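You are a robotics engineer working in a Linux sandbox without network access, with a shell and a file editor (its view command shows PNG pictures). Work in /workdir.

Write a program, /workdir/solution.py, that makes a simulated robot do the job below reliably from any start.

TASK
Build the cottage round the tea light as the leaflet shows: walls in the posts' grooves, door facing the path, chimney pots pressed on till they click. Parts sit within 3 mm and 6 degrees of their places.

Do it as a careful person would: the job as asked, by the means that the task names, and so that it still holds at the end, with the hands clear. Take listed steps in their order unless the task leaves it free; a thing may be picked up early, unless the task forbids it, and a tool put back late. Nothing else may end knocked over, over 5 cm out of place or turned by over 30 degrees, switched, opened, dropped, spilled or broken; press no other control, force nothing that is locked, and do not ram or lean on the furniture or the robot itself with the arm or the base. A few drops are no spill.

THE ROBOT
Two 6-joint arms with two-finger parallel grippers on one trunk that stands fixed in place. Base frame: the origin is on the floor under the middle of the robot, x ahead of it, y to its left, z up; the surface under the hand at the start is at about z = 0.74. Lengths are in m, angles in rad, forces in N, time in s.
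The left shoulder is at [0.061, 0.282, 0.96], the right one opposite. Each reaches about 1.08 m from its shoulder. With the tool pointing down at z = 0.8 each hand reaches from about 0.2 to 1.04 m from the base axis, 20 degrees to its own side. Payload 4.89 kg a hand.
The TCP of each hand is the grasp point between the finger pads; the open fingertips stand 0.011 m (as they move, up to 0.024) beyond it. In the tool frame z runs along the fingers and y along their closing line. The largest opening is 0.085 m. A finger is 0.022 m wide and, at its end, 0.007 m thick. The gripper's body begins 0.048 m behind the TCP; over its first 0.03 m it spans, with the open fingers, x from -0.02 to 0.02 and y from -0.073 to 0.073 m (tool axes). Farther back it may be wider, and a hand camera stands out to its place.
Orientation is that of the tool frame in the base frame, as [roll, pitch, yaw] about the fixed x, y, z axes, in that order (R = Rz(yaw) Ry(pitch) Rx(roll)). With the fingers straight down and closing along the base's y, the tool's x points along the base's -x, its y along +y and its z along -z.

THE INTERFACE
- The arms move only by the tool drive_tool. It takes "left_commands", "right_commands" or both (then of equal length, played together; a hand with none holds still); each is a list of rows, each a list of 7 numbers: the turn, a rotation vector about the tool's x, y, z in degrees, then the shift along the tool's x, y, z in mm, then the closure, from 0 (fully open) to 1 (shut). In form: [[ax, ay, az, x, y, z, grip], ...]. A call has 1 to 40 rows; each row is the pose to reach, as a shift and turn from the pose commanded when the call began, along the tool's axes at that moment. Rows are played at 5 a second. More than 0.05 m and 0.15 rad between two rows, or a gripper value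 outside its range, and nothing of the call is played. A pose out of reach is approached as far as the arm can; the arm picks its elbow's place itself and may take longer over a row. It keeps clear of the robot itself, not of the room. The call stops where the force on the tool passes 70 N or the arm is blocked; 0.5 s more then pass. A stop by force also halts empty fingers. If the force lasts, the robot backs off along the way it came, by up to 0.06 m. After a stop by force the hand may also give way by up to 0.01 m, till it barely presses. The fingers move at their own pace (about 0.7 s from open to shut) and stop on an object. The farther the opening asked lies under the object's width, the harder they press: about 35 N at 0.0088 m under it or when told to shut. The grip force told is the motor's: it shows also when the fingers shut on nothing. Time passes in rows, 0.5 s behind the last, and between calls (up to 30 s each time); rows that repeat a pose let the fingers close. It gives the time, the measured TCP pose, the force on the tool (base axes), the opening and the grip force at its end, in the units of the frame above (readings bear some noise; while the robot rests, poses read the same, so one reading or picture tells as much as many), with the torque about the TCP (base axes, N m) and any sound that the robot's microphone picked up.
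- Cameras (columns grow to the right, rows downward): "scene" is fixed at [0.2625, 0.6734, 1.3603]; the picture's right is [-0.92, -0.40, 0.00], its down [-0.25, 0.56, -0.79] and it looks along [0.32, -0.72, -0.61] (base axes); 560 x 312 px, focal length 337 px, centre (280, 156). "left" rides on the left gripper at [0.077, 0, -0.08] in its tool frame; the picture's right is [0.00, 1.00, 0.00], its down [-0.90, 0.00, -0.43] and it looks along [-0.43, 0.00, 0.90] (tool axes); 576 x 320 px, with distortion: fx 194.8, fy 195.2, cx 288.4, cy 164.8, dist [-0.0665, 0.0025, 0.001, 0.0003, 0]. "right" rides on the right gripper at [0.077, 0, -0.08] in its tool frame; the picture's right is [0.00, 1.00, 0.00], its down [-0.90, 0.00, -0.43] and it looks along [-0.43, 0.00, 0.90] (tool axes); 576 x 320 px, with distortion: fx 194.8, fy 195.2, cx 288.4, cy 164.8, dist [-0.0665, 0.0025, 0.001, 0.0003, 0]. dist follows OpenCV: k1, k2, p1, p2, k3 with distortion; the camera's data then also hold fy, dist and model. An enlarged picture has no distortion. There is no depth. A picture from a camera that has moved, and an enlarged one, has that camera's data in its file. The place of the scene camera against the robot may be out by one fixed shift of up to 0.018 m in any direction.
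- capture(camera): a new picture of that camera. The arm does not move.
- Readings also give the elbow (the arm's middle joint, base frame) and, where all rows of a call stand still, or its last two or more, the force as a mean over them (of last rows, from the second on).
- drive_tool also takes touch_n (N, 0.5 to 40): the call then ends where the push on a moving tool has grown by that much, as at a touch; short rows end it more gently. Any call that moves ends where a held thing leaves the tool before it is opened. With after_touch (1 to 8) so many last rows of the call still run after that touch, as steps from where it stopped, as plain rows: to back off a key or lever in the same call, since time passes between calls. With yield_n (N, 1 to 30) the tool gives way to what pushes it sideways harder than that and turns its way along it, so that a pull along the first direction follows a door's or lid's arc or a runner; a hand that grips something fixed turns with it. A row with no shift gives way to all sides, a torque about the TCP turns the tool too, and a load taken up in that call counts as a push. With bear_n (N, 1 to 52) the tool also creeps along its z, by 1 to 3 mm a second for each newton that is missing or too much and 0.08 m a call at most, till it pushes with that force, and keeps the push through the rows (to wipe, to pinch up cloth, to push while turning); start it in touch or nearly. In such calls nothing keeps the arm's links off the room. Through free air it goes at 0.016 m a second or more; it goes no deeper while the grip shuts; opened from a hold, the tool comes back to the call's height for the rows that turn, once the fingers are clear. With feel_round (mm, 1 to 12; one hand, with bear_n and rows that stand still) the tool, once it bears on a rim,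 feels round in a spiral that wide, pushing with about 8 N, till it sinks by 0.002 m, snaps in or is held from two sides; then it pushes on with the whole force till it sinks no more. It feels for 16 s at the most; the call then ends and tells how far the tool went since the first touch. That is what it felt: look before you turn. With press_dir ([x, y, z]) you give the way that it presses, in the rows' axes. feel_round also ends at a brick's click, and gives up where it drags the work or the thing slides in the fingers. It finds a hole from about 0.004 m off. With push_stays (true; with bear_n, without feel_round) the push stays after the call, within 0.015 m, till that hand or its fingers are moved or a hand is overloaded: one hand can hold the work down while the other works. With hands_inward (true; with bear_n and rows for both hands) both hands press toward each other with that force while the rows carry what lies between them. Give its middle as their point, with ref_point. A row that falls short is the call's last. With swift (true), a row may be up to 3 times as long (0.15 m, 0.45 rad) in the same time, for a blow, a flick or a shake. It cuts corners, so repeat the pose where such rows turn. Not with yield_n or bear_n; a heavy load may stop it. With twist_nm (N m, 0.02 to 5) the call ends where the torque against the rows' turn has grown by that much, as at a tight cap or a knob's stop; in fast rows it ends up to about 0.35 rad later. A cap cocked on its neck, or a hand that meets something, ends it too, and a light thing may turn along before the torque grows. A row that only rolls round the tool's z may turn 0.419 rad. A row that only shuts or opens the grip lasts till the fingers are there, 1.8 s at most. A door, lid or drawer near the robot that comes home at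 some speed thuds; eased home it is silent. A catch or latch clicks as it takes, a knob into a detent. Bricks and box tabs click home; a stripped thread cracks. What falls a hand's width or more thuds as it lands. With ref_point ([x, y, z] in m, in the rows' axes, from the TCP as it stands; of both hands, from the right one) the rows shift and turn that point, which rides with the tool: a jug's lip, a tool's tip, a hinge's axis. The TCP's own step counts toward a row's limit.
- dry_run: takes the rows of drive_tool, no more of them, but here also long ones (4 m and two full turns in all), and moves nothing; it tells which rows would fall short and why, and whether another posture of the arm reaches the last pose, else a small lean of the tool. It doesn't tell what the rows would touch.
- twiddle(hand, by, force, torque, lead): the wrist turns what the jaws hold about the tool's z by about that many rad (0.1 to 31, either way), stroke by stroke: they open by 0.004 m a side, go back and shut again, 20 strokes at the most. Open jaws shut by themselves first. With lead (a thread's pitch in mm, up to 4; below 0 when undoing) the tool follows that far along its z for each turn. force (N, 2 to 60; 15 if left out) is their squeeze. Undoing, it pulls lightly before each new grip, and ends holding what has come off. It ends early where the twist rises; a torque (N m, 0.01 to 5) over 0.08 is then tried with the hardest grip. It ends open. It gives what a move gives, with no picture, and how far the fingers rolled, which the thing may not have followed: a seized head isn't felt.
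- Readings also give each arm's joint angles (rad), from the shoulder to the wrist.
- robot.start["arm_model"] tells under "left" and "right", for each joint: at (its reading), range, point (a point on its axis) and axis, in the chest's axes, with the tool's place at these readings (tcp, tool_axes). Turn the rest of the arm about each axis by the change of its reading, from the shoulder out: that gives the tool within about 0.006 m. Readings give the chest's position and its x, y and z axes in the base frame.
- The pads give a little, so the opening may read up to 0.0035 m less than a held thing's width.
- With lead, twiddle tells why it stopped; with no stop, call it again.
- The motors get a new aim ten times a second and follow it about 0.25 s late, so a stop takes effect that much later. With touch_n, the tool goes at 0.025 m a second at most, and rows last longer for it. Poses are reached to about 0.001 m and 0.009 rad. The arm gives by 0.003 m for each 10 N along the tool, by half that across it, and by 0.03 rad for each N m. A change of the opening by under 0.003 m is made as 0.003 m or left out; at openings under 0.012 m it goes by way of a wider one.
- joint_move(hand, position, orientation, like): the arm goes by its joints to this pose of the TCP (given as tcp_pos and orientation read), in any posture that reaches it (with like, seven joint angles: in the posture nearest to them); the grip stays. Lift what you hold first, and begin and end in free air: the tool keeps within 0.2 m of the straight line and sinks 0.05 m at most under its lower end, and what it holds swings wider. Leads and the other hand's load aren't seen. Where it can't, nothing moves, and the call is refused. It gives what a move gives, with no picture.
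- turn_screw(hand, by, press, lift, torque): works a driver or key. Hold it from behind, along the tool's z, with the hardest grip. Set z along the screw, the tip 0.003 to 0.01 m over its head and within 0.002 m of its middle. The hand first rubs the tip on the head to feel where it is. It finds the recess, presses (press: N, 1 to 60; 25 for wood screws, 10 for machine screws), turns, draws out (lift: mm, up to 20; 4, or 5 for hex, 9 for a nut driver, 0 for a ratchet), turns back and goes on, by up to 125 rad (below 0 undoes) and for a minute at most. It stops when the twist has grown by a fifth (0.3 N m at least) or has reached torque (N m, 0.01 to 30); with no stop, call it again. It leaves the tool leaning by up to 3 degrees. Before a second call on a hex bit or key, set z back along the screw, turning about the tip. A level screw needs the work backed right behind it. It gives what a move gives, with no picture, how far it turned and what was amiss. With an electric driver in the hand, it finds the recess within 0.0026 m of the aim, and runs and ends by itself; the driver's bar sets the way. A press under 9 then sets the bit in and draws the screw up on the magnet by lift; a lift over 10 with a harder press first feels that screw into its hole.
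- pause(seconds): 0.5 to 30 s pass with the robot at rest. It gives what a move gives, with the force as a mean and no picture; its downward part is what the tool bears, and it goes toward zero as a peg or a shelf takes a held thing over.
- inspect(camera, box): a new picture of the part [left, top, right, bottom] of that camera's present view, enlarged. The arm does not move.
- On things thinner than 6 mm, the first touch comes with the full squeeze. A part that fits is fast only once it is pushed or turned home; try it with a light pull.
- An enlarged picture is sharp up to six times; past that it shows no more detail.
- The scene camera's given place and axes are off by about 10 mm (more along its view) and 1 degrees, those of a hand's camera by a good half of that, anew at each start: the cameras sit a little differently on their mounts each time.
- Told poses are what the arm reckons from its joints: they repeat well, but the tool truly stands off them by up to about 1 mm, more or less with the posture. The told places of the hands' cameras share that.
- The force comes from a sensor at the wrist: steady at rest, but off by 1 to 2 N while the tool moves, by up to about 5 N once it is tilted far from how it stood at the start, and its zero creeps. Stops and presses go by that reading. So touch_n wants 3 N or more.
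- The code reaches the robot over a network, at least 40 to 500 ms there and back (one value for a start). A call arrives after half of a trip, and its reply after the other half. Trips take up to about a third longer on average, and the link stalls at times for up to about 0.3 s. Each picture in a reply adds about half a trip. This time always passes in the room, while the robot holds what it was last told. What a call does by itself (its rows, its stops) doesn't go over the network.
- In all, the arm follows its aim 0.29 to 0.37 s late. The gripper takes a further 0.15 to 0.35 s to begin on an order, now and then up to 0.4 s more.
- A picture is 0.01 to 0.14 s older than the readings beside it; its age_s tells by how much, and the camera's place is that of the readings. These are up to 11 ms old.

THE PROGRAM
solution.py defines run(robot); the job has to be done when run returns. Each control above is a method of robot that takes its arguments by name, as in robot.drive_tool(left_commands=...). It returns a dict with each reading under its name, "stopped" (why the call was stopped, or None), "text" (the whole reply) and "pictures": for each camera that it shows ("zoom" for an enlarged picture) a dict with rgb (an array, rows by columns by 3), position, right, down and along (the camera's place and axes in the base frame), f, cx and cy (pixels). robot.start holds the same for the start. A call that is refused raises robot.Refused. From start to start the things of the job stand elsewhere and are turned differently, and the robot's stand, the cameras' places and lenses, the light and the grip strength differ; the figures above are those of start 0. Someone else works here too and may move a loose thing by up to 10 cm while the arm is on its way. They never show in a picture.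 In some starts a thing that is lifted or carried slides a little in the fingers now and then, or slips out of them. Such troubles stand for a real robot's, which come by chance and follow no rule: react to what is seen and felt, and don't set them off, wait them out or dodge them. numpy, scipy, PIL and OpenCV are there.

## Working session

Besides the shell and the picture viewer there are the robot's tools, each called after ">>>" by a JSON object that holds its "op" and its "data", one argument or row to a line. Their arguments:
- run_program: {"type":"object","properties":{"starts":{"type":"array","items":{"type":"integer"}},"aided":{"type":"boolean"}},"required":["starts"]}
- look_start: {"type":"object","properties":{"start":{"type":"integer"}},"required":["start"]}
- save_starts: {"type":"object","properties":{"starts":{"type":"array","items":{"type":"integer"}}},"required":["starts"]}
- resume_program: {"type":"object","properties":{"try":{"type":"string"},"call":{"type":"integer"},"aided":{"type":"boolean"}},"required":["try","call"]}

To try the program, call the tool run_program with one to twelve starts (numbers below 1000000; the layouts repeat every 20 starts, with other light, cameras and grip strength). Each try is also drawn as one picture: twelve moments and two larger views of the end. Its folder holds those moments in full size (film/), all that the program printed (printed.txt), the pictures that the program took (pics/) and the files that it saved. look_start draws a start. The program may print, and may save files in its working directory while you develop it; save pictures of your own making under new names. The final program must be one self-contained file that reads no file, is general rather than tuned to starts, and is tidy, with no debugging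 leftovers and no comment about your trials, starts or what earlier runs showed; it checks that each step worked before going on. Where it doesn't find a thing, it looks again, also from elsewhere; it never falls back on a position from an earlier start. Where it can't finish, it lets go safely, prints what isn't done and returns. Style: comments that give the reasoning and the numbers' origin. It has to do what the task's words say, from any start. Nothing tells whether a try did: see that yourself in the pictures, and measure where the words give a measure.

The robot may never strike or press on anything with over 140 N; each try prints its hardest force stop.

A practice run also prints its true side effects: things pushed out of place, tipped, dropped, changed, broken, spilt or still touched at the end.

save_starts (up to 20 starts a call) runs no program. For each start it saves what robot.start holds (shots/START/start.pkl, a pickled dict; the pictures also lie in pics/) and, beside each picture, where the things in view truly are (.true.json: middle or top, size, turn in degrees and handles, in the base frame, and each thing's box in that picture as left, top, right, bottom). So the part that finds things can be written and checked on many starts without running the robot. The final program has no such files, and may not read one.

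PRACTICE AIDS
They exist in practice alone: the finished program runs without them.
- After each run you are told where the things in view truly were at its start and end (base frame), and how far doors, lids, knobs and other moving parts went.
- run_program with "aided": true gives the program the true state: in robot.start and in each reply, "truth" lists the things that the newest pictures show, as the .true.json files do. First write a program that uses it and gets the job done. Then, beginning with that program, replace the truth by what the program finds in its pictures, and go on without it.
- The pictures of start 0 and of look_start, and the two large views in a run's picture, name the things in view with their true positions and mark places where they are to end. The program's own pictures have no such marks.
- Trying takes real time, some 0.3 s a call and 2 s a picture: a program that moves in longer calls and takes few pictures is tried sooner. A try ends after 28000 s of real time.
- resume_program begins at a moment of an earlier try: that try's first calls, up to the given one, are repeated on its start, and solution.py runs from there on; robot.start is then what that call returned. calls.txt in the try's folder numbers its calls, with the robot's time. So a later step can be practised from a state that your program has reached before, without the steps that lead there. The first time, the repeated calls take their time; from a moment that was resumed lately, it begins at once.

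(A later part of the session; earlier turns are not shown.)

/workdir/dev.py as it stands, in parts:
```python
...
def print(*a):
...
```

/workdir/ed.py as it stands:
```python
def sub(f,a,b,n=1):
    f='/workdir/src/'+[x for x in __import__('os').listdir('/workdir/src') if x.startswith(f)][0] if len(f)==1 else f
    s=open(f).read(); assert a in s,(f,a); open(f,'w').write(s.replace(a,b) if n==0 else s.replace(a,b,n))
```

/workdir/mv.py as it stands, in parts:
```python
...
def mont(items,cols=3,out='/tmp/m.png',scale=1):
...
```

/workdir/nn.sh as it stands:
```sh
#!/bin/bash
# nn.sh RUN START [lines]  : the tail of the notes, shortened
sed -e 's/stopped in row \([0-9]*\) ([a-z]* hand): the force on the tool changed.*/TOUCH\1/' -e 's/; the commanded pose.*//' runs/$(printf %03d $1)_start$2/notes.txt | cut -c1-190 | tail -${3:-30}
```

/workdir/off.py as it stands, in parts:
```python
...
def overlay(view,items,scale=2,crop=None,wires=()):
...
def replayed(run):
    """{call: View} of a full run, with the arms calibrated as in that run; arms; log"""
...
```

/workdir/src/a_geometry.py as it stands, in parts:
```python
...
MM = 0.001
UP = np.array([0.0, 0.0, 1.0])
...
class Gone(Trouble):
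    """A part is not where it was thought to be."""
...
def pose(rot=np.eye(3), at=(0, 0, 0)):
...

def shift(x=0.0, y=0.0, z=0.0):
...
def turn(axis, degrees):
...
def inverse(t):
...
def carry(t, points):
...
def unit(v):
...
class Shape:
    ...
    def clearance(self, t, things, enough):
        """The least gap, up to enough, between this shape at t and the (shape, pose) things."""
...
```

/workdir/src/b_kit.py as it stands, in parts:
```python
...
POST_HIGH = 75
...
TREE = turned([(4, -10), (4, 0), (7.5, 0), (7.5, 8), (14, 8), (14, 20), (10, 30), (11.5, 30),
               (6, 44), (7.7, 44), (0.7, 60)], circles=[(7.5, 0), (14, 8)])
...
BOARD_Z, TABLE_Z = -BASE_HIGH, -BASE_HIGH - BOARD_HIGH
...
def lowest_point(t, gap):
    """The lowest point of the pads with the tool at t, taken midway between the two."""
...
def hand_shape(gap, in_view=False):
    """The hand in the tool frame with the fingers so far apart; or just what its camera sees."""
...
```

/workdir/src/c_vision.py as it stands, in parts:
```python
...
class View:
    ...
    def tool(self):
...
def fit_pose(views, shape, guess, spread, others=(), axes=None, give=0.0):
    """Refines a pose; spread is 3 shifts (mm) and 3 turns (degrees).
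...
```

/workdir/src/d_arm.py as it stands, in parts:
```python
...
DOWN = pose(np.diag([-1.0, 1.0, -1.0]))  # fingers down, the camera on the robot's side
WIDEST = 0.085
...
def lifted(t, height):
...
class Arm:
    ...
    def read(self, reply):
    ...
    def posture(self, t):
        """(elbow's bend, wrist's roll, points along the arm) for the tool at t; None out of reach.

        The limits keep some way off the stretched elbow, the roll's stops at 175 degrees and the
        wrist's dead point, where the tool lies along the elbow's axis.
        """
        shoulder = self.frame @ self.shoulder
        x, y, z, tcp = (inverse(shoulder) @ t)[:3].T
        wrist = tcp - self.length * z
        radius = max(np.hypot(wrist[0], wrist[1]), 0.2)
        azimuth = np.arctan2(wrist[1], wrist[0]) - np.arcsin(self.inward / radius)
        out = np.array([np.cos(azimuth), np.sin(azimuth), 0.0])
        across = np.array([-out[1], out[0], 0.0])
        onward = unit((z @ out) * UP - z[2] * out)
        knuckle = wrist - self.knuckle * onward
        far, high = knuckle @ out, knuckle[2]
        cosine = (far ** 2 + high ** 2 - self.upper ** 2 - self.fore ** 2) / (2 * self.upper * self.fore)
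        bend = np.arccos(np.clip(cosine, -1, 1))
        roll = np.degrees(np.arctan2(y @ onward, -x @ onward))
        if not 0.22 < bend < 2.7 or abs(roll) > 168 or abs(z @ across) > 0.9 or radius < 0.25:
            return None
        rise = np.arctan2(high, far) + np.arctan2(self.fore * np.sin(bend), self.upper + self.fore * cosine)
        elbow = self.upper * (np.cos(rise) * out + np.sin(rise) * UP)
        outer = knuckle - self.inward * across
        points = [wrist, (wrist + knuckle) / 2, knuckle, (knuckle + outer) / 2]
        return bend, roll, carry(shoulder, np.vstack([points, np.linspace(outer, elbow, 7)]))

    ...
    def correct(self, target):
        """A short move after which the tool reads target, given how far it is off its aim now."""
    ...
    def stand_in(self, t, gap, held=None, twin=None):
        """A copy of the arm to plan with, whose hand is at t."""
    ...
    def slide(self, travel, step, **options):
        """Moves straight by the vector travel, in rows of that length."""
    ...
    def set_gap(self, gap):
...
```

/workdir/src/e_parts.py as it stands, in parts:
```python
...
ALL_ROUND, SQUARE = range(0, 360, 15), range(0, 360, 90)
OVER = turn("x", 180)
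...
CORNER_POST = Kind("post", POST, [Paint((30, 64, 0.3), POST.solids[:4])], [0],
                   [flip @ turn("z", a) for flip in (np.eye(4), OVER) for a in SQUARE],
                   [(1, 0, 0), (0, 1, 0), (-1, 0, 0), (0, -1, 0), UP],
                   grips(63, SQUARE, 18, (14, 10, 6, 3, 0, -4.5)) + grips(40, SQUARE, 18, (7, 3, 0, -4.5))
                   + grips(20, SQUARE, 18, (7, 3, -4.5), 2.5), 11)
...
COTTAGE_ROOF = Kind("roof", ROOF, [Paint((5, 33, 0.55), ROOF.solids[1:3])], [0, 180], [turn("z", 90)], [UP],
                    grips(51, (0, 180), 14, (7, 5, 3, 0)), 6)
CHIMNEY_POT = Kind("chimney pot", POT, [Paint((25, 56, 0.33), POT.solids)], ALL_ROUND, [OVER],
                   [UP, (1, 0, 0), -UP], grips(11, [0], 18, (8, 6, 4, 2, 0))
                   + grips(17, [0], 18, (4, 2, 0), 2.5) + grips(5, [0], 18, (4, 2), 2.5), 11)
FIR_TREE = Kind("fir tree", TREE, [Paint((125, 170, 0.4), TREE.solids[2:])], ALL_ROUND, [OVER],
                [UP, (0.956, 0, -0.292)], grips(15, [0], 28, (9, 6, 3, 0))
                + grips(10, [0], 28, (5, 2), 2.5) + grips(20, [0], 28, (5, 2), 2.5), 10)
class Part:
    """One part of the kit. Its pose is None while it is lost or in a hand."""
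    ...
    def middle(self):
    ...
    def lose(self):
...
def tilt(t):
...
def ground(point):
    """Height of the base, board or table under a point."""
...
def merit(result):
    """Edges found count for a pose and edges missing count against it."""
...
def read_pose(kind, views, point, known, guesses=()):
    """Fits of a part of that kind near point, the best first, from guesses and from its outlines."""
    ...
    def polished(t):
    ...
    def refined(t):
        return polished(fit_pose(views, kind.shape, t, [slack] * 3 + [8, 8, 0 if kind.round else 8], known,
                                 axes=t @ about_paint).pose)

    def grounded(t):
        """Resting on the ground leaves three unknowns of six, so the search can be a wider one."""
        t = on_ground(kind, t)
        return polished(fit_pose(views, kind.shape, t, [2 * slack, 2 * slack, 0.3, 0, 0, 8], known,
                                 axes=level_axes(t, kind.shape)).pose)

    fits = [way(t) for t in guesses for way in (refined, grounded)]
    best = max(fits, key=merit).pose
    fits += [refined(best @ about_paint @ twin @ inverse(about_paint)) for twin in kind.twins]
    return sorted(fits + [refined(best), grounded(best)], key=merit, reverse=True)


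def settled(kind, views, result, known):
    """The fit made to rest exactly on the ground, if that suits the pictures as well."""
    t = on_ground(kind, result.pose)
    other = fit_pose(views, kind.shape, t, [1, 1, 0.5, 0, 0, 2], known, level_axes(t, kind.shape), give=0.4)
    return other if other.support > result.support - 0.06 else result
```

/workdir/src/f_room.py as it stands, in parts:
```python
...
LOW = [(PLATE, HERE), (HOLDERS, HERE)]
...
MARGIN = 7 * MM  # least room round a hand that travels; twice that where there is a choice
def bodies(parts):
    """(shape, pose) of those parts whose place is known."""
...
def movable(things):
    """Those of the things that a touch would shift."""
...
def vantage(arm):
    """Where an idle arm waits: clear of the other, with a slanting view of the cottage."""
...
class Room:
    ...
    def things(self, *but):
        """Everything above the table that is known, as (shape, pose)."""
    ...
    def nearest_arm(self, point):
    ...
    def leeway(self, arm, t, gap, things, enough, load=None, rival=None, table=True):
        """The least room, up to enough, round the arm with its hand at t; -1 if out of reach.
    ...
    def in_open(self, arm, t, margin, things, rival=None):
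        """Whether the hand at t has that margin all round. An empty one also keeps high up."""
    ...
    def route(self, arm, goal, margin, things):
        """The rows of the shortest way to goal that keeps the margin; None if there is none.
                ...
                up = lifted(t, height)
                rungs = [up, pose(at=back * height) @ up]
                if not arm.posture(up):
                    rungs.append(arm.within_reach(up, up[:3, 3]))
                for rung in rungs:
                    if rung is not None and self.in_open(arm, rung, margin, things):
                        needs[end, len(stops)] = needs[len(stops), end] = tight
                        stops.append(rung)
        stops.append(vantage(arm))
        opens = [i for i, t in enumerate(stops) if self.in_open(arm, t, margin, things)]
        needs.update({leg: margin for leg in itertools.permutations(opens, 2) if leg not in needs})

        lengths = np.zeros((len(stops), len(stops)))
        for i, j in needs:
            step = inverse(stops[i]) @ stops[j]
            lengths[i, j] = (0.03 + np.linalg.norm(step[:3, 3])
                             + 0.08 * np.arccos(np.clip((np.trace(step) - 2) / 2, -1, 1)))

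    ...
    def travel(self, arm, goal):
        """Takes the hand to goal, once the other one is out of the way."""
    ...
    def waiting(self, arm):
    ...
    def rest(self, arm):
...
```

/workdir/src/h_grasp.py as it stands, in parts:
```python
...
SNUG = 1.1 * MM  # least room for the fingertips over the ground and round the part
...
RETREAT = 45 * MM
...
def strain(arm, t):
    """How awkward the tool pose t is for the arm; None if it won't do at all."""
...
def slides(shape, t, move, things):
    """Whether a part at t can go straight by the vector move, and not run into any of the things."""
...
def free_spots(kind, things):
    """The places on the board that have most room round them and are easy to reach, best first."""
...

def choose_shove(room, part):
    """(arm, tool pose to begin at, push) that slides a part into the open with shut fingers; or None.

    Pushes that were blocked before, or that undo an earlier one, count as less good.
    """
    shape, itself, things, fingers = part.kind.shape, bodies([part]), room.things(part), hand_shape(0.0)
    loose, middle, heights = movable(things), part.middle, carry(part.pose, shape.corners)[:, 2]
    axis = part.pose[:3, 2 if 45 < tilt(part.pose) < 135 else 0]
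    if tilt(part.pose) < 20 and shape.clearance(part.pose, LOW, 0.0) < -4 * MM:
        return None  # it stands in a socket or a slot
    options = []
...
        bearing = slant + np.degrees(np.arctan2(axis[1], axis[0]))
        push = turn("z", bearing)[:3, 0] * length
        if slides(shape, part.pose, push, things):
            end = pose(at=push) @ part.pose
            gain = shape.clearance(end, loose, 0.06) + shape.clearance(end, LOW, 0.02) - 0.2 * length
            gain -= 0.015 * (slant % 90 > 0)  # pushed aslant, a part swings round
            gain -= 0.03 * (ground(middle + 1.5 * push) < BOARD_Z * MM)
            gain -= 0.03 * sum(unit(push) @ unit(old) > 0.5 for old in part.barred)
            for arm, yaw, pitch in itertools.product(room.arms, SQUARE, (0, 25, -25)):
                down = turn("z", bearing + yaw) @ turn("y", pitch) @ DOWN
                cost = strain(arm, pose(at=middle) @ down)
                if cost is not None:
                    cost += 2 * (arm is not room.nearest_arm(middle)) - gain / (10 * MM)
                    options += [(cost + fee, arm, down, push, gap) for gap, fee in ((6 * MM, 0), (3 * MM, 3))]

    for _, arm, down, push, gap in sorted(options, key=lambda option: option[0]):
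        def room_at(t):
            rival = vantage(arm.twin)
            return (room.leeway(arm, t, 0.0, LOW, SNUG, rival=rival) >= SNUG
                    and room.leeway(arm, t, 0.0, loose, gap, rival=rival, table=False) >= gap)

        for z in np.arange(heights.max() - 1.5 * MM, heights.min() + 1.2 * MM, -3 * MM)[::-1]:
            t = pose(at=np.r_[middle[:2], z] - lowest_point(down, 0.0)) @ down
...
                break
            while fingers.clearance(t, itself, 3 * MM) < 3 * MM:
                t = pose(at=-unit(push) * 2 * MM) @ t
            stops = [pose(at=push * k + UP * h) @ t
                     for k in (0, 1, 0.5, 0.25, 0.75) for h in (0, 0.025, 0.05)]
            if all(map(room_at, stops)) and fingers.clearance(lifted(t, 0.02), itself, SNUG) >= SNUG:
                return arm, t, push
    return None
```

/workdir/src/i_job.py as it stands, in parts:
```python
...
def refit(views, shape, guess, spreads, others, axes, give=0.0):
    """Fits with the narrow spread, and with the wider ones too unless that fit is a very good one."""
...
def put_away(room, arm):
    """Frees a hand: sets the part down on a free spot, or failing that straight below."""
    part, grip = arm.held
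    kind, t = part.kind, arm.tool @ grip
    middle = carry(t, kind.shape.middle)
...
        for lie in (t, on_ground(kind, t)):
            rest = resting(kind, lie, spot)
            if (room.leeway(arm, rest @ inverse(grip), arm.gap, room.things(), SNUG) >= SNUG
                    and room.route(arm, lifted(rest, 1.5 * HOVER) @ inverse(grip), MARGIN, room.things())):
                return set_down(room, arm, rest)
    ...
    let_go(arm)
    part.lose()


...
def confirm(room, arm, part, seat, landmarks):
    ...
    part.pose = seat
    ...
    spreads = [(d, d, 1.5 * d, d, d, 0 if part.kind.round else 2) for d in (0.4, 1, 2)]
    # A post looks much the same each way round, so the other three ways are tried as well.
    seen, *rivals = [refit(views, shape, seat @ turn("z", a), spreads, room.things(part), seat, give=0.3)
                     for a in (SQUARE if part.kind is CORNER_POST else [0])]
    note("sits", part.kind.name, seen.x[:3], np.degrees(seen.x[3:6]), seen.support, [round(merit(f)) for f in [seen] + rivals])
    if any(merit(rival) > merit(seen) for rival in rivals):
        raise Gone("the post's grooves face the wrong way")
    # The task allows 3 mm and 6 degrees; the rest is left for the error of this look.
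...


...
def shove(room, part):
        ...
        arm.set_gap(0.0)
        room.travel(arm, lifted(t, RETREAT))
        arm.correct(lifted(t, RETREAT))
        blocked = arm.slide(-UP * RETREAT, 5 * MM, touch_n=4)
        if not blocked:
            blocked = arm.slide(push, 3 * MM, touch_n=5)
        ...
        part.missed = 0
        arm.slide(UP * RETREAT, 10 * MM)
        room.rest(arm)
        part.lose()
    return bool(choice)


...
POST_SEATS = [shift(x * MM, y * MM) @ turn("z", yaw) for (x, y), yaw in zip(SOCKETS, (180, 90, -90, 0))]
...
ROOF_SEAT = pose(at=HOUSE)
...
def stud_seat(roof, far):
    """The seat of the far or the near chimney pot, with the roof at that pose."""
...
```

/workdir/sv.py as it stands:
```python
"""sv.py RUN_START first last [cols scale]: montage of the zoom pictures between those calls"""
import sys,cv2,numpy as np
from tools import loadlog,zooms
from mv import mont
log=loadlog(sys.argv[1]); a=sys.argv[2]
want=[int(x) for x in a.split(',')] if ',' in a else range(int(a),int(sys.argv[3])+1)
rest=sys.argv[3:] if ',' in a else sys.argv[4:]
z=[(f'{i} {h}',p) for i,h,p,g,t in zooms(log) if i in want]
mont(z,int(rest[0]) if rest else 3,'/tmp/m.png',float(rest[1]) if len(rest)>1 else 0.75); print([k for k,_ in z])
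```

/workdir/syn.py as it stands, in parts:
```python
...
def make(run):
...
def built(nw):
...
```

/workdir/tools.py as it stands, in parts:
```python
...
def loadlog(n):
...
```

View /tmp/m.png

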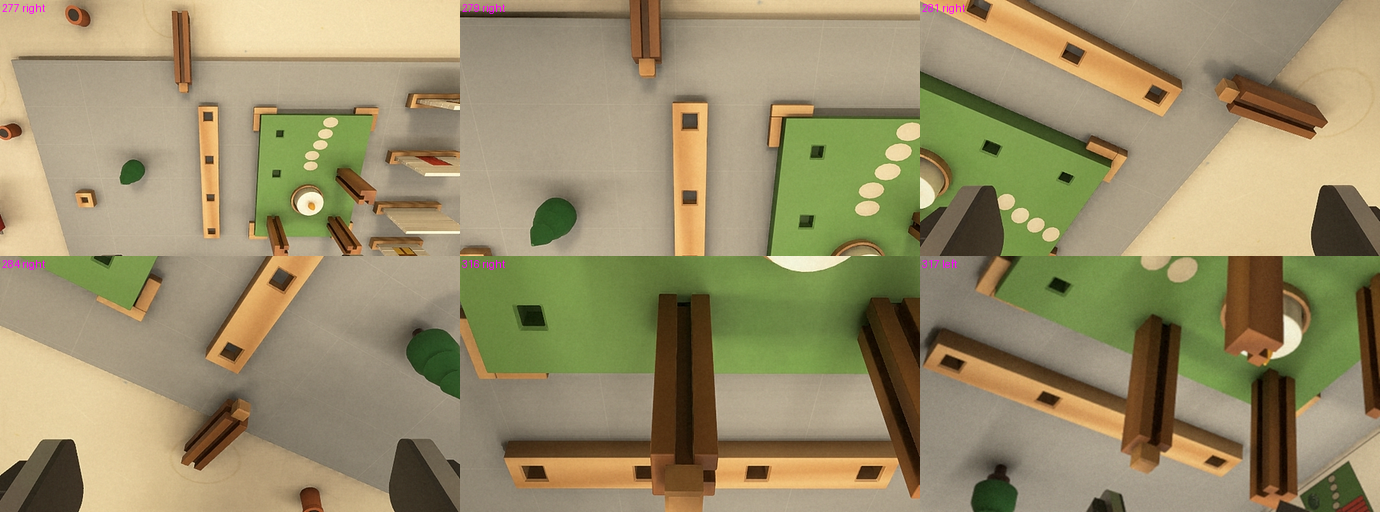

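```bash
cd /workdir && python3 - <<'E'
from ed import *
sub('d',"""        if not 0.22 < bend < 2.7 or abs(roll) > 168 or abs(z @ across) > 0.9 or radius < 0.25:
            return None
        rise = np.arctan2(high, far) + np.arctan2(self.fore * np.sin(bend), self.upper + self.fore * cosine)
""","""        rise = np.arctan2(high, far) + np.arctan2(self.fore * np.sin(bend), self.upper + self.fore * cosine)
        pitch = np.pi / 2 - rise + bend + np.arctan2(z @ out, -z[2])
        if not 0.22 < bend < 2.7 or abs(roll) > 168 or pitch > 4.65 or abs(z @ across) > 0.9 or radius < 0.25:
            return None
""")
sub('d',"""        The limits keep some way off the stretched elbow, the roll's stops at 175 degrees and the
        wrist's dead point, where the tool lies along the elbow's axis.
""","""        The limits keep some way off the elbow's stops (0.03 and 2.86 rad), the roll's (175 degrees),
        the wrist pitch's (4.76 rad) and the dead point where the tool lies along the elbow's axis.
""")
sub('e',"""    fits = [way(t) for t in guesses for way in (refined, grounded)]
    best = max(fits, key=merit).pose
    fits += [refined(best @ about_paint @ twin @ inverse(about_paint)) for twin in kind.twins]
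    return sorted(fits + [refined(best), grounded(best)], key=merit, reverse=True)
""","""    fits = [way(t) for t in guesses for way in (refined, grounded)]
    # A twin may win just by having settled better, so a new best pose has its twins tried in turn.
    for _ in range(3):
        best = max(fits, key=merit)
        fits += [refined(best.pose @ about_paint @ twin @ inverse(about_paint)) for twin in kind.twins]
        fits += [refined(best.pose), grounded(best.pose)]
        if max(fits, key=merit).support < best.support + 0.04:
            break
    return sorted(fits, key=merit, reverse=True)
""")
sub('i',"""    # A post looks much the same each way round, so the other three ways are tried as well.
    seen, *rivals = [refit(views, shape, seat @ turn("z", a), spreads, room.things(part), seat, give=0.3)
                     for a in (SQUARE if part.kind is CORNER_POST else [0])]
""","""    # A post looks much the same each way round, or on its head, so those ways are tried as well.
    ways = [turn("z", a) for a in SQUARE] + [shift(z=POST_HIGH * MM) @ turn("z", 90) @ OVER]
    seen, *rivals = [refit(views, shape, seat @ way, spreads, room.things(part), seat, give=0.3)
                     for way in (ways if part.kind is CORNER_POST else ways[:1])]
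""")
sub('i',"""raise Gone("the post's grooves face the wrong way")""","""raise Gone("the post stands the wrong way round")""")
sub('i',"""    for spot in sorted(free_spots(kind, room.things())[:6], key=lambda spot: np.linalg.norm(spot - middle)):
""","""    spots = [spot for spot in free_spots(kind, room.things()) if spot[1] * arm.sign > 0]
    for spot in sorted(spots[:6], key=lambda spot: np.linalg.norm(spot - middle)):
""")
sub('i',"sets the part down on a free spot, or failing that straight below.","sets the part down on a free spot on its side, or failing that straight below.")
E
cat > t17.py <<'E'
from syn import *
import off
log=off.loadlog('22_24')
room=make('22_24'); arm=room.left
for i in (305,306,307,313,314,317):
    arm.read(log[i][2]); print(i,log[i][2]['left_joint angles'][4],arm.posture(arm.tool) is not None)
arm.commanded=arm.reckoned
room.right.read(log[317][2]); room.right.commanded=room.right.reckoned
print(room.waiting(room.right))
room.parts=built(1)
th=room.things()
for h in (0,0.03,0.05,0.1,0.18,0.24):
    t=lifted(arm.aim,h); print(h,room.leeway(arm,t,arm.gap,th,0.1),room.leeway(arm,t,arm.gap,[],0.1,table=False),room.in_open(arm,t,MARGIN,th))
print(bool(room.route(arm,vantage(arm),MARGIN,th)))
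print(np.round(turn('z',90)@OVER,2))
E
python3 t17.py
```

```text
305 1.857 True
306 2.149 True
307 2.34 True
313 4.763 False
314 2.896 True
317 2.869 True
True
0 0.05158545809097581 0.06701161886783227 False
0.03 0.04861611670507432 0.04861611670507432 False
0.05 0.03374775685247572 0.03374775685247572 True
0.1 -0.005266741874856595 -0.005266741874856595 False
0.18 -0.07134202746629438 -0.07134202746629438 False
0.24 -0.09777385238891986 -0.09777385238891986 False
False
[[ 0.  1.  0.  0.]
 [ 1. -0. -0.  0.]
 [ 0.  0. -1.  0.]
 [ 0.  0.  0.  1.]]
```

```bash
cd /workdir && cat > t18.py <<'E'
from syn import *
import off
room=make('22_56')
roof=Part(COTTAGE_ROOF,ROOF_SEAT)
room.parts=built(4)+[roof]+[Part(CHIMNEY_POT,stud_seat(ROOF_SEAT,f)) for f in (True,False)]
t=shift(-.0396,-.064,.0185)@turn('z',84.8)@turn('y',107.4)
print(np.round(t,2))
part=Part(FIR_TREE,t); room.parts.append(part)
shape=TREE; things=room.things(part)
print('middle',part.middle*1000,[round(shape.clearance(t,[x],0.05)*1000,1) for x in things])
for b in range(0,360,30):
    print(b,slides(shape,t,turn('z',b+84.8)[:3,0]*.045,things),end='; ')
t0=time.time(); r=choose_shove(room,part); print(r and (r[0].side,np.round(r[1],3),r[2]),time.time()-t0)
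E
python3 t18.py; python3 sv.py 22_56 675,677,679,681 2 0.8
```

```text
[[-0.03 -1.    0.09 -0.04]
 [-0.3   0.09  0.95 -0.06]
 [-0.95  0.   -0.3   0.02]
 [ 0.    0.    0.    1.  ]]
middle [-37.438 -40.242  11.024] [np.float64(-2.0), np.float64(20.1), 50.0, 50.0, 50.0, 50.0, np.float64(45.7), np.float64(2.9), np.float64(40.3), 50.0, np.float64(16.9), 50.0, np.float64(11.1), np.float64(41.7), 50.0, 50.0]
0 True; 30 True; 60 True; 90 True; 120 True; 150 True; 180 True; 210 False; 240 False; 270 False; 300 False; 330 False; None 143.35663652420044
['675 right', '677 right', '679 right', '681 right']
```

View /tmp/m.png

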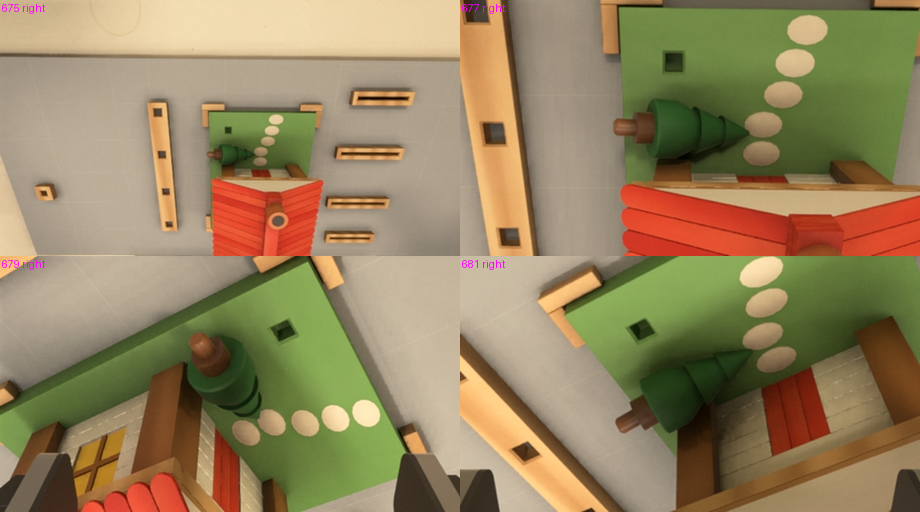

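```bash
cd /workdir && cat >> t18.py <<'E'
E
sed -i '/^t0=time/d; /^for b in/d; /print(b,slides/d' t18.py; cat >> t18.py <<'E'
fingers=hand_shape(0.0); arm=room.right; itself=bodies([part]); middle=part.middle
names=['leaf','nb','p0','p1','p2','p3','light','w0','w1','w2','w3','roof','pot','pot']
for bearing in (84.8,264.8):
  for yaw,pitch in ((90,25),(90,-25),(270,25),(270,-25),(90,40),(90,-40),(270,40),(270,-40)):
    down=turn('z',bearing+yaw)@turn('y',pitch)@DOWN
    if down[0,2]<0 or strain(arm,pose(at=middle)@down) is None: continue
    push=turn('z',bearing)[:3,0]*.045
    t=pose(at=np.r_[middle[:2],0.003]-lowest_point(down,0.0))@down
    while fingers.clearance(t,itself,3*MM)<3*MM: t=pose(at=-unit(push)*2*MM)@t
    print(bearing,yaw,pitch,np.round(t[:3,3]*1000),slides(shape,part.pose,push,things))
    for k,h in ((0,0),(1,0),(0.5,0.025),(1,0.05)):
        s=pose(at=push*k+UP*h)@t
        c=[room.leeway(arm,s,0.0,[x],0.02,table=False) for x in movable(things)]
        print('  ',k,h,round(room.leeway(arm,s,0.0,LOW,0.02)*1000,1),names[int(np.argmin(c))],round(min(c)*1000,1))
E
python3 t18.py
```

```text
[[-0.03 -1.    0.09 -0.04]
 [-0.3   0.09  0.95 -0.06]
 [-0.95  0.   -0.3   0.02]
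 [ 0.    0.    0.    1.  ]]
middle [-37.438 -40.242  11.024] [np.float64(-2.0), np.float64(20.1), 50.0, 50.0, 50.0, 50.0, np.float64(45.7), np.float64(2.9), np.float64(40.3), 50.0, np.float64(16.9), 50.0, np.float64(11.1), np.float64(41.7), 50.0, 50.0]
84.8 90 25 [-43. -92.  28.] True
   0 0 7.8 roof 9.2
   1 0 3.0 p3 -1.3
   0.5 0.025 20.0 roof -0.7
   1 0.05 20.0 roof -4.6
84.8 270 -25 [-43. -92.  28.] True
   0 0 7.8 roof 9.2
   1 0 3.0 p3 -1.3
   0.5 0.025 20.0 roof -0.7
   1 0.05 20.0 roof -4.6
84.8 90 40 [-49. -91.  27.] True
   0 0 7.6 leaf 20.0
   1 0 3.0 p3 1.5
   0.5 0.025 20.0 p3 7.1
   1 0.05 20.0 roof -2.2
84.8 270 -40 [-49. -91.  27.] True
   0 0 7.6 leaf 20.0
   1 0 3.0 p3 1.5
   0.5 0.025 20.0 p3 7.1
   1 0.05 20.0 roof -2.2
264.8 90 -25 [-34.   6.  28.] True
   0 0 3.0 roof -13.3
   1 0 3.0 p3 -1.7
   0.5 0.025 20.0 pot -8.7
   1 0.05 20.0 roof -5.2
264.8 270 25 [-34.   6.  28.] True
   0 0 3.0 pot -18.0
   1 0 3.0 p3 -1.7
   0.5 0.025 20.0 roof -5.3
   1 0.05 20.0 roof -5.2
264.8 90 -40 [-40.   6.  27.] True
   0 0 3.0 w3 3.7
   1 0 3.0 p3 1.1
   0.5 0.025 20.0 p3 5.3
   1 0.05 20.0 roof -2.8
264.8 270 40 [-40.   6.  27.] True
   0 0 3.0 pot 2.6
   1 0 3.0 p3 1.1
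   0.5 0.025 20.0 p3 5.3
   1 0.05 20.0 roof -2.8
```

```bash
cd /workdir && python3 - <<'E'
from ed import *
import re
s=open('src/h_grasp.py').read()
i=s.index('def choose_shove')
s=s[:i]+'''def choose_shove(room, part):
    """(arm, tool pose to begin at, push) that slides a part into the open with shut fingers; or None.

    The hand comes and goes along its own axis, so that it can lean in under the eaves. Pushes that
    were blocked before, or that undo an earlier one, count as less good.
    """
    shape, itself, things, fingers = part.kind.shape, bodies([part]), room.things(part), hand_shape(0.0)
    loose, middle, heights = movable(things), part.middle, carry(part.pose, shape.corners)[:, 2]
    if tilt(part.pose) < 20 and shape.clearance(part.pose, LOW, 0.0) < -4 * MM:
        return None  # it stands in a socket or a slot

    @functools.cache
    def behind(bearing, yaw, pitch, aside):
        """The tool poses from which the fingers would push the part that way, the lowest first."""
        ahead, down, found = turn("z", bearing), turn("z", bearing + yaw) @ turn("y", pitch) @ DOWN, []
        for z in np.arange(heights.max() - 1.5 * MM, heights.min() + 1.2 * MM, -3 * MM)[::-1][:6]:
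            t = pose(at=np.r_[middle[:2], z] + ahead[:3, 1] * aside - lowest_point(down, 0.0)) @ down
            if fingers.clearance(t, itself, 0.0) > -2 * MM:
                break
            while (gap := fingers.clearance(t, itself, 3 * MM)) < 3 * MM:
                t = pose(at=ahead[:3, 0] * (gap - 4 * MM)) @ t
            if fingers.clearance(t @ shift(z=-0.02), itself, SNUG) >= SNUG:
                found.append(t)
        return found

    def room_at(arm, t, gap):
        rival = vantage(arm.twin)
        return (room.leeway(arm, t, 0.0, LOW, SNUG, rival=rival) >= SNUG
                and room.leeway(arm, t, 0.0, loose, gap, rival=rival, table=False) >= gap)

    options, axis = [], part.pose[:3, 2 if 45 < tilt(part.pose) < 135 else 0]
    for slant, length in itertools.product(ALL_ROUND, (45 * MM, 80 * MM, 120 * MM)):
        bearing = slant + np.degrees(np.arctan2(axis[1], axis[0]))
        push = turn("z", bearing)[:3, 0] * length
        if slides(shape, part.pose, push, things):
            end = pose(at=push) @ part.pose
            gain = shape.clearance(end, loose, 0.06) + shape.clearance(end, LOW, 0.02) - 0.2 * length
            gain -= 0.015 * (slant % 90 > 0)  # pushed aslant, a part swings round
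            gain -= 0.03 * (ground(middle + 1.5 * push) < BOARD_Z * MM)
            gain -= 0.03 * sum(unit(push) @ unit(old) > 0.5 for old in part.barred)
            for arm, yaw, pitch in itertools.product(room.arms, SQUARE, (0, 25, -25, 40, -40)):
                cost = strain(arm, pose(at=middle) @ turn("z", bearing + yaw) @ turn("y", pitch) @ DOWN)
                if cost is not None:
                    cost += 2 * (arm is not room.nearest_arm(middle)) - gain / (10 * MM)
                    options += [(cost + fee + abs(aside) / 3, arm, push, gap, (bearing, yaw, pitch, aside * MM))
                                for gap, fee in ((6 * MM, 0), (3 * MM, 3))
                                for aside in ((0, 5, -5) if yaw % 180 else (0,))]

    for _, arm, push, gap, way in sorted(options, key=lambda option: option[0]):
        for t in behind(*way):
            if all(room_at(arm, pose(at=push * k) @ t @ shift(z=-back), gap)
                   for back in (0, 0.025, 0.05) for k in (0, 1, 0.5, 0.25, 0.75)):
                return arm, t, push
    return None
'''
open('src/h_grasp.py','w').write(s)
sub('i',"""        room.travel(arm, lifted(t, RETREAT))
        arm.correct(lifted(t, RETREAT))
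        blocked = arm.slide(-UP * RETREAT, 5 * MM, touch_n=4)
""","""        room.travel(arm, t @ shift(z=-RETREAT))
        arm.correct(t @ shift(z=-RETREAT))
        blocked = arm.slide(t[:3, 2] * RETREAT, 5 * MM, touch_n=4)
""")
sub('i',"""        arm.slide(UP * RETREAT, 10 * MM)
        room.rest(arm)
        part.lose()
    return bool(choice)""","""        arm.slide(-t[:3, 2] * RETREAT, 10 * MM)
        room.rest(arm)
        part.lose()
    return bool(choice)""")
E
python3 - <<'E'
s=open('/workdir/t18.py').read()
s=s[:s.index('fingers=hand_shape')]+'''
t0=time.time(); r=choose_shove(room,part); print(r and (r[0].side,np.round(r[1],3),r[2]),time.time()-t0)
if r:
    arm=r[0]; idle=arm.twin.stand_in(vantage(arm.twin),WIDEST)
    print(bool(room.route(arm.stand_in(vantage(arm),0.0,None,idle),r[1]@shift(z=-RETREAT),MARGIN,room.things())))
'''
open('/workdir/t18.py','w').write(s)
E
python3 t18.py
```

```text
[[-0.03 -1.    0.09 -0.04]
 [-0.3   0.09  0.95 -0.06]
 [-0.95  0.   -0.3   0.02]
 [ 0.    0.    0.    1.  ]]
middle [-37.438 -40.242  11.024] [np.float64(-2.0), np.float64(20.1), 50.0, 50.0, 50.0, 50.0, np.float64(45.7), np.float64(2.9), np.float64(40.3), 50.0, np.float64(16.9), 50.0, np.float64(11.1), np.float64(41.7), 50.0, 50.0]
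('right', array([[-0.763,  0.091,  0.64 , -0.046],
       [ 0.069,  0.996, -0.058,  0.002],
       [-0.643,  0.   , -0.766,  0.027],
       [ 0.   ,  0.   ,  0.   ,  1.   ]]), array([-0.011, -0.12 ,  0.   ])) 12.688031673431396
True
```

```bash
cd /workdir && python3 - <<'E'
from ed import *
sub('i',"""        room.rest(arm)
        arm.set_gap(0.0)
        room.travel(arm, t @ shift(z=-RETREAT))
        arm.correct(t @ shift(z=-RETREAT))
        blocked = arm.slide(t[:3, 2] * RETREAT, 5 * MM, touch_n=4)
        if not blocked:
            blocked = arm.slide(push, 3 * MM, touch_n=5)
            part.pose = pose(at=(arm.tool - t)[:3, 3]) @ part.pose
            arm.slide(-unit(push) * 4 * MM, 4 * MM)
        part.barred.append(push if blocked else -push)
        part.missed = 0
""","""        part.barred.append(push)
        part.missed = 0
        room.rest(arm)
        arm.set_gap(0.0)
        room.travel(arm, t @ shift(z=-RETREAT))
        arm.correct(t @ shift(z=-RETREAT))
        if not arm.slide(t[:3, 2] * RETREAT, 5 * MM, touch_n=4):
            if not arm.slide(push, 3 * MM, touch_n=5):
                part.barred[-1] = -push
            part.pose = pose(at=(arm.tool - t)[:3, 3]) @ part.pose
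            arm.slide(-unit(push) * 4 * MM, 4 * MM)
""")
sub('f',"""        stops.append(vantage(arm))
""","""        stops += [vantage(arm), shift(-0.16, 0, 0.13) @ DOWN]  # the second leads round the cottage's front
""")
E
python3 t17.py | tail -6 | head -2
```

```text
0.24 -0.09777385238891986 -0.09777385238891986 False
False
```

```bash
cd /workdir && python3 - <<'E'
from ed import *
sub('f',"""        stops += [vantage(arm), shift(-0.16, 0, 0.13) @ DOWN]  # the second leads round the cottage's front
""","""        stops.append(vantage(arm))
""")
E
cat > t19.py <<'E'
from syn import *
import off, builtins
views,arms,log=off.replayed('22_54')
O=off
known=O.FIXED+[(O.POST,t) for t in O.POST_SEATS[:3]]+[(O.LIGHT,shift(.026))]
O.note=lambda *a:None
for vs in ([279,281],[279,281,284]):
    t0=time.time()
    fits=O.read_pose(O.CORNER_POST,[views[i] for i in vs],np.array([-.15,-.165,0]),known)
    for f in fits[:3]: print(vs,np.round(f.pose[:3,3]*1000),round(tilt(f.pose)),round(f.support,2),round(merit(f)),round(time.time()-t0))
seat=O.POST_SEATS[3]
def rivals(vs,seat,known):
    ways=[turn("z", a) for a in SQUARE] + [shift(z=POST_HIGH * MM) @ turn("z", 90) @ OVER]
    spreads = [(d, d, 1.5 * d, d, d, 2) for d in (0.4, 1, 2)]
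    return [round(merit(O.refit([views[i] for i in vs],O.POST,seat@w,spreads,known,seat,give=0.3))) for w in ways]
print('upside',rivals((316,317),seat,known))
for k,vs in ((1,(203,204)),(2,(262,263)),(1,(225,226))):
  for k in range(3):
    print('good',k,rivals(vs,O.POST_SEATS[k],O.FIXED+[(O.POST,t) for t in O.POST_SEATS[:k]]))
E
python3 t19.py; ./nn.sh 22 24 400 | sed -n '/^\[264/,/^\[293/p' | grep -v "anchor\|painted\| post " | cut -c1-150
```

```text
[279, 281] [-122. -174.   12.] 105 0.63 31 3
[279, 281] [-192. -175.   -6.] 76 0.63 30 3
[279, 281] [-192. -174.   -7.] 75 0.62 29 3
[279, 281, 284] [-193. -169.  -15.] 77 0.71 101 4
[279, 281, 284] [-193. -169.  -15.] 77 0.71 101 4
[279, 281, 284] [-194. -169.  -15.] 77 0.71 100 4
upside [133, 96, 45, 82, 159]
good 0 [140, 87, 24, 76, 122]
good 1 [-107, -80, -61, -77, -113]
good 2 [-142, -161, -155, -139, -153]
good 0 [99, 45, 8, 57, 98]
good 1 [3, 8, 0, -4, 3]
good 2 [119, -28, -79, 68, 73]
good 0 [76, 31, 2, 46, 57]
good 1 [153, 123, 52, 81, 119]
good 2 [-23, -25, -36, -29, -21]
[264 566s] stage window wall left 5.71 85.0m <[-105.0, 367.0, -13.0] yaw 180.0 tilt 90.0>
[267 585s] last look window wall [0.52, 0.41, -0.42, -0.64, 3.82, 0.81]m 0.86
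[270 591s] gripped 66.5m 66.0m [-0.1, 0.18, -0.11]m [-0.0, -0.3, 0.9]
[271 593s] PRINT the window wall slipped out of the fingers; trying again
[275 599s] base [-0.66, -0.51, 0.4]m 0.15 0.78
[282 616s] study window wall <[-49.2, 89.3, 2.7] yaw 147.1 tilt 90.0> 0.94 137 111.95
[284 622s] stage window wall left 6.54 85.0m <[-105.0, 367.0, -13.0] yaw 0.0 tilt 90.0>
[287 642s] last look window wall [0.34, -0.82, -0.54, -2.15, -0.91, -0.37]m 0.94
[290 648s] gripped 66.0m 66.0m [-0.17, -0.38, -1.02]m [0.7, -0.4, 1.9]
[292 651s] PRINT the window wall slipped out of the fingers; trying again
[296 658s] base [-0.7, -0.61, 0.7]m 0.16 0.84
[302 671s] study window wall <[-120.5, 53.6, 2.4] yaw 145.1 tilt 90.3> 0.96 142 111.02
[304 677s] stage window wall left 13.89 85.0m <[-105.0, 330.0, -15.0] yaw -90.0 tilt 0.0>
[308 698s] last look window wall [1.02, -0.48, -0.21, 2.99, 1.65, -1.37]m 0.96
[311 703s] gripped 66.5m 66.0m [0.36, 0.2, -0.47]m [1.2, 0.39, 1.7]
[313 711s] PRINT the left hand was stopped: out of reach; trying again
[317 722s] PRINT no clear way for the left hand, while drawing back
[317 722s] PRINT no clear way for the left hand, while drawing back
[319 722s] base [-0.73, -1.07, -1.49]m 13.8m 0.86
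[319 722s] PRINT no clear way for the left hand; trying again
[319 722s] PRINT no clear way for the left hand, while drawing back
[321 722s] base [-0.75, -1.04, -1.5]m 9.5m 0.86
[321 722s] PRINT no clear way for the left hand; trying again
[321 722s] PRINT no clear way for the left hand, while drawing back
[323 722s] base [-0.74, -1.03, -1.51]m 14.3m 0.86
[323 722s] PRINT no clear way for the left hand; trying again
[323 722s] PRINT no clear way for the left hand, while drawing back
[325 722s] base [-0.74, -1.07, -1.5]m 15.5m 0.86
[325 722s] PRINT no clear way for the left hand; trying again
[325 722s] PRINT no clear way for the left hand, while drawing back
[327 722s] base [-0.74, -1.05, -1.5]m 13.3m 0.85
[327 722s] PRINT no clear way for the left hand; trying again
[327 722s] PRINT no clear way for the left hand, while drawing back
[329 722s] base [-0.74, -1.02, -1.51]m 14.9m 0.86
[329 722s] PRINT no clear way for the left hand; trying again
[329 722s] PRINT no clear way for the left hand, while drawing back
[331 722s] base [-0.77, -1.03, -1.51]m 14.8m 0.85
[331 722s] PRINT Not finished: the window wall could not be put in its place. Not in place: window wall, window wall, door wall, roof, chimney pot, ch
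[331 722s] PRINT no clear way for the left hand, while drawing back
```

```bash
cd /workdir && cat > t19.py <<'E'
from syn import *
import off, builtins
views,arms,log=off.replayed('22_54')
O=off
known=O.FIXED+[(O.POST,t) for t in O.POST_SEATS[:3]]+[(O.LIGHT,shift(.026))]
O.note=lambda *a:None
vs=[views[i] for i in (279,281,284)]
fits=O.read_pose(O.CORNER_POST,vs,np.array([-.15,-.165,0]),known)
for f in fits[:12]: print(np.round(f.pose[:3,3]*1000),round(tilt(f.pose)),np.round(f.pose[2,:2],2),round(f.support,2),round(merit(f)),f.count)
a=fits[0].pose; b=next(f.pose for f in fits if tilt(f.pose)>90)
mont([(n,O.overlay(v,[(O.POST,t)],3,(560,420))) for n,t in (('a',a),('b',b)) for v in vs],3,scale=0.85)
E
python3 t19.py
```

```text
[-193. -169.  -15.] 77 [-0.    0.97] 0.71 101 613
[-193. -169.  -15.] 77 [-0.    0.97] 0.71 101 613
[-194. -169.  -15.] 77 [-0.    0.97] 0.71 100 613
[-120. -168.    2.] 103 [ 0.97 -0.  ] 0.69 89 644
[-194. -169.  -15.] 77 [0.97 0.  ] 0.65 60 587
[-120. -168.    2.] 103 [0.   0.97] 0.64 55 618
[-193. -169.  -15.] 77 [-0.97 -0.  ] 0.66 45 419
[-123. -168.    1.] 103 [-0.   -0.97] 0.65 45 432
[-193. -169.  -15.] 77 [-0.97  0.  ] 0.66 44 419
[-120. -168.    2.] 103 [-0.   -0.97] 0.64 40 437
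[-193. -169.  -15.] 77 [ 0.   -0.97] 0.56 5 392
[-120. -168.    2.] 103 [-0.97  0.  ] 0.56 4 411
```

View /tmp/m.png

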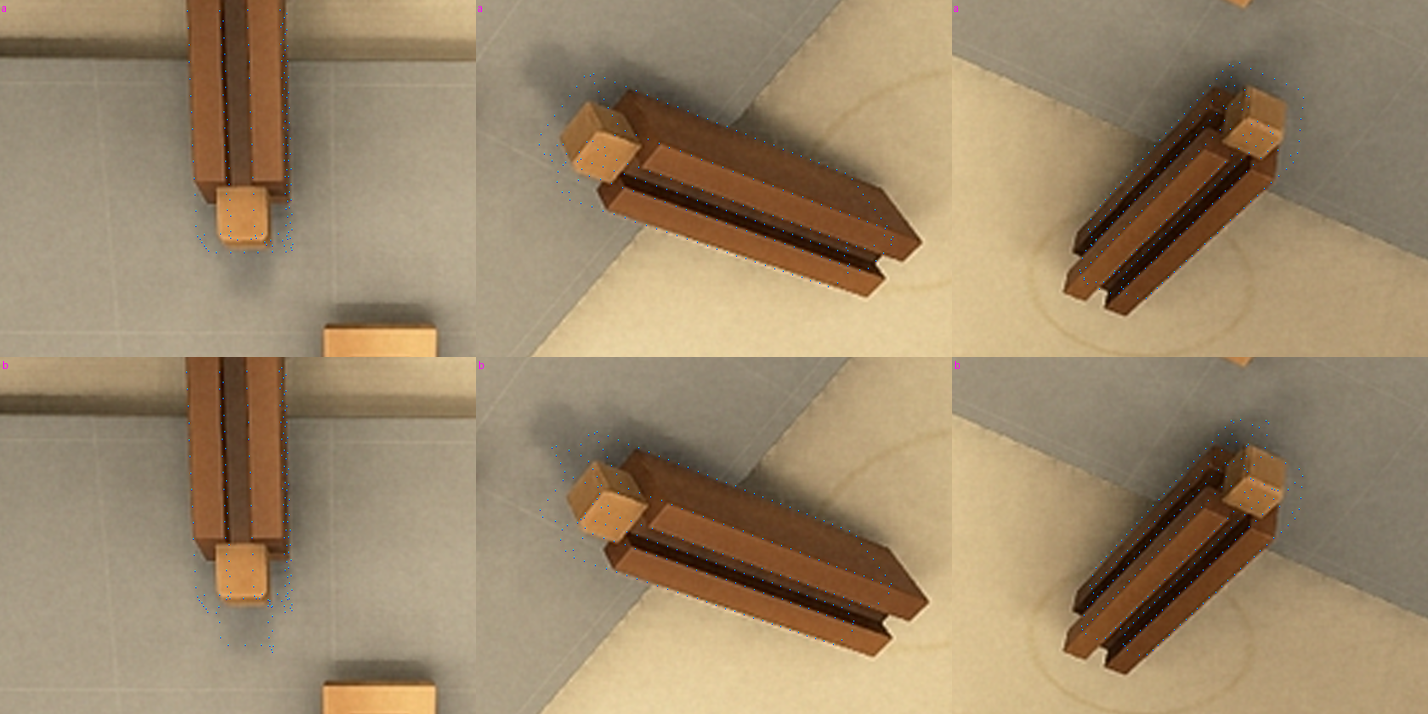

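```bash
cd /workdir && python3 - <<'E'
from ed import *
sub('e',"""        return polished(fit_pose(views, kind.shape, t, [slack] * 3 + [8, 8, 0 if kind.round else 8], known,
                                 axes=t @ about_paint).pose)
""","""        # A post's long edges fit as well when it is out by the length of its peg.
        spread = [slack, slack, 7 if kind is CORNER_POST else slack, 8, 8, 0 if kind.round else 8]
        return polished(fit_pose(views, kind.shape, t, spread, known, axes=t @ about_paint).pose)
""")
E
sed -i '/^a=fits/,$d' t19.py; cat >> t19.py <<'E'
fits=O.read_pose(O.CORNER_POST,vs[:2],np.array([-.15,-.165,0]),known)
for f in fits[:5]: print('2v',np.round(f.pose[:3,3]*1000),round(tilt(f.pose)),np.round(f.pose[2,:2],2),round(f.support,2),round(merit(f)),f.count)
E
python3 t19.py; grep -h "study post" runs/02[012]_*/notes.txt | awk '{print $(NF-2), $(NF-3)}' | sort | head -20 | tr '\n' ';'
```

```text
[-130. -168.   -0.] 103 [ 0.97 -0.  ] 0.86 189 601
[-203. -169.  -18.] 77 [-0.    0.97] 0.83 162 573
[-130. -168.   -0.] 103 [0.   0.97] 0.79 142 582
[-130. -168.   -0.] 103 [ 0.   -0.97] 0.85 124 411
[-130. -168.   -0.] 103 [ 0.   -0.97] 0.85 124 411
[-130. -168.   -0.] 103 [ 0.   -0.97] 0.85 124 411
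[-203. -169.  -18.] 77 [0.97 0.  ] 0.76 116 553
[-194. -169.  -15.] 77 [-0.    0.97] 0.71 99 613
[-203. -169.  -17.] 77 [-0.97  0.  ] 0.79 94 396
[-203. -169.  -17.] 77 [-0.97  0.  ] 0.79 94 396
[-130. -168.   -0.] 103 [-0.97  0.  ] 0.75 80 392
[-203. -169.  -18.] 77 [ 0.   -0.97] 0.67 47 378
2v [-192. -174.   -7.] 75 [-0.1   0.96] 0.64 36 381
2v [-192. -174.   -7.] 75 [-0.1   0.96] 0.64 36 381
2v [-122. -174.   12.] 105 [ 0.96 -0.09] 0.63 33 392
2v [-192. -174.   -7.] 75 [-0.1   0.96] 0.63 31 396
2v [-192. -174.   -7.] 75 [-0.96 -0.1 ] 0.59 10 254
0.47 90.1>;0.48 90.2>;0.48 91.8>;0.49 13.3>;0.53 88.3>;0.53 88.8>;0.53 90.5>;0.54 88.1>;0.54 90.2>;0.57 90.9>;0.57 92.4>;0.58 89.7>;0.59 160.3>;0.59 89.9>;0.59 90.2>;0.60 90.0>;0.64 88.8>;0.66 86.2>;0.66 91.0>;0.71 76.8>;
```

```bash
cd /workdir && cat > t17.py <<'E'
from syn import *
import off
log=off.loadlog('22_24')
room=make('22_24'); arm=room.left
for i in (269,270,271,289,290,291,292,310,311,312):
    n,kw,r=log[i]
    arm.read(r); print(i,len(kw['left_commands']),np.round(arm.tool[:3,3]*1000,1),np.round(arm.tool[:3,2],2),arm.gap,r['left_finger_force'],np.round(lowest_point(arm.tool,arm.gap)*1000,1),str(r['stopped'])[:100],r.get('heard'))
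E
python3 t17.py; for f in runs/02[012]_*/notes.txt; do echo "$f $(grep -c slipped $f) $(grep -c INJECTED $f)"; done | awk '$2!=$3' ; grep -h -A1 "gripped [678].\.[0-9]m [678]" runs/02[012]_*/notes.txt | grep -c gripped;  grep -A1 "gripped [678].\.[0-9]m [678]" runs/02[012]_*/notes.txt | grep slipped | cut -c1-120
```

```text
269 2 [-79.3  36.2  18.8] [-0.  0. -1.] 0.0852 0.0 [-76.   41.8   7.7] None None
270 1 [-79.2  36.1  19.2] [-0. -0. -1.] 0.0665 31.4 [-75.9  41.7   1.7] None None
271 5 [-79.4  36.1  44.4] [-0. -0. -1.] 0.0553 0.1 [-76.1  41.7  24.3] stopped in row 5 (left hand): the held thing left the tool; the commanded pose is now the measured o None
289 2 [-82.   36.3  19.6] [-0.01  0.01 -1.  ] 0.0852 0.1 [-85.6  30.9   8.5] None None
290 1 [-81.9  36.3  20.1] [-0.01  0.01 -1.  ] 0.066 29.9 [-85.5  31.    2.6] None None
291 5 [-82.1  36.5  44.4] [-0.01  0.01 -1.  ] 0.066 29.5 [-85.8  31.2  26.9] None None
292 25 [-137.7   86.6  119.1] [ 0.  0. -1.] 0.0553 0.1 [-141.3   81.2   99. ] stopped in row 4 (left hand): the held thing left the tool; the commanded pose is now the measured o None
310 3 [-100.4   82.8   20.5] [-0.22 -0.4  -0.89] 0.0852 0.1 [-97.2  86.    7.6] None None
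311 1 [-100.4   82.9   20.6] [-0.22 -0.4  -0.89] 0.0665 30.6 [-98.6  83.6   1.9] None None
312 5 [-100.5   82.7   45.3] [-0.22 -0.4  -0.89] 0.0665 30.8 [-98.7  83.4  26.6] None None
runs/020_start50/notes.txt 7 6
runs/021_start24/notes.txt 4 3
runs/021_start28/notes.txt 10 9
runs/021_start29/notes.txt 7 6
runs/021_start34/notes.txt 7 5
runs/021_start35/notes.txt 4 3
runs/022_start24/notes.txt 5 3
runs/022_start59/notes.txt 8 5
runs/022_start63/notes.txt 3 2
56
runs/022_start24/notes.txt-[271 593s] PRINT the window wall slipped out of the fingers; trying again
runs/022_start24/notes.txt-[292 651s] PRINT the window wall slipped out of the fingers; trying again
runs/022_start59/notes.txt-[527 1054s] PRINT the window wall slipped out of the fingers; trying again
```

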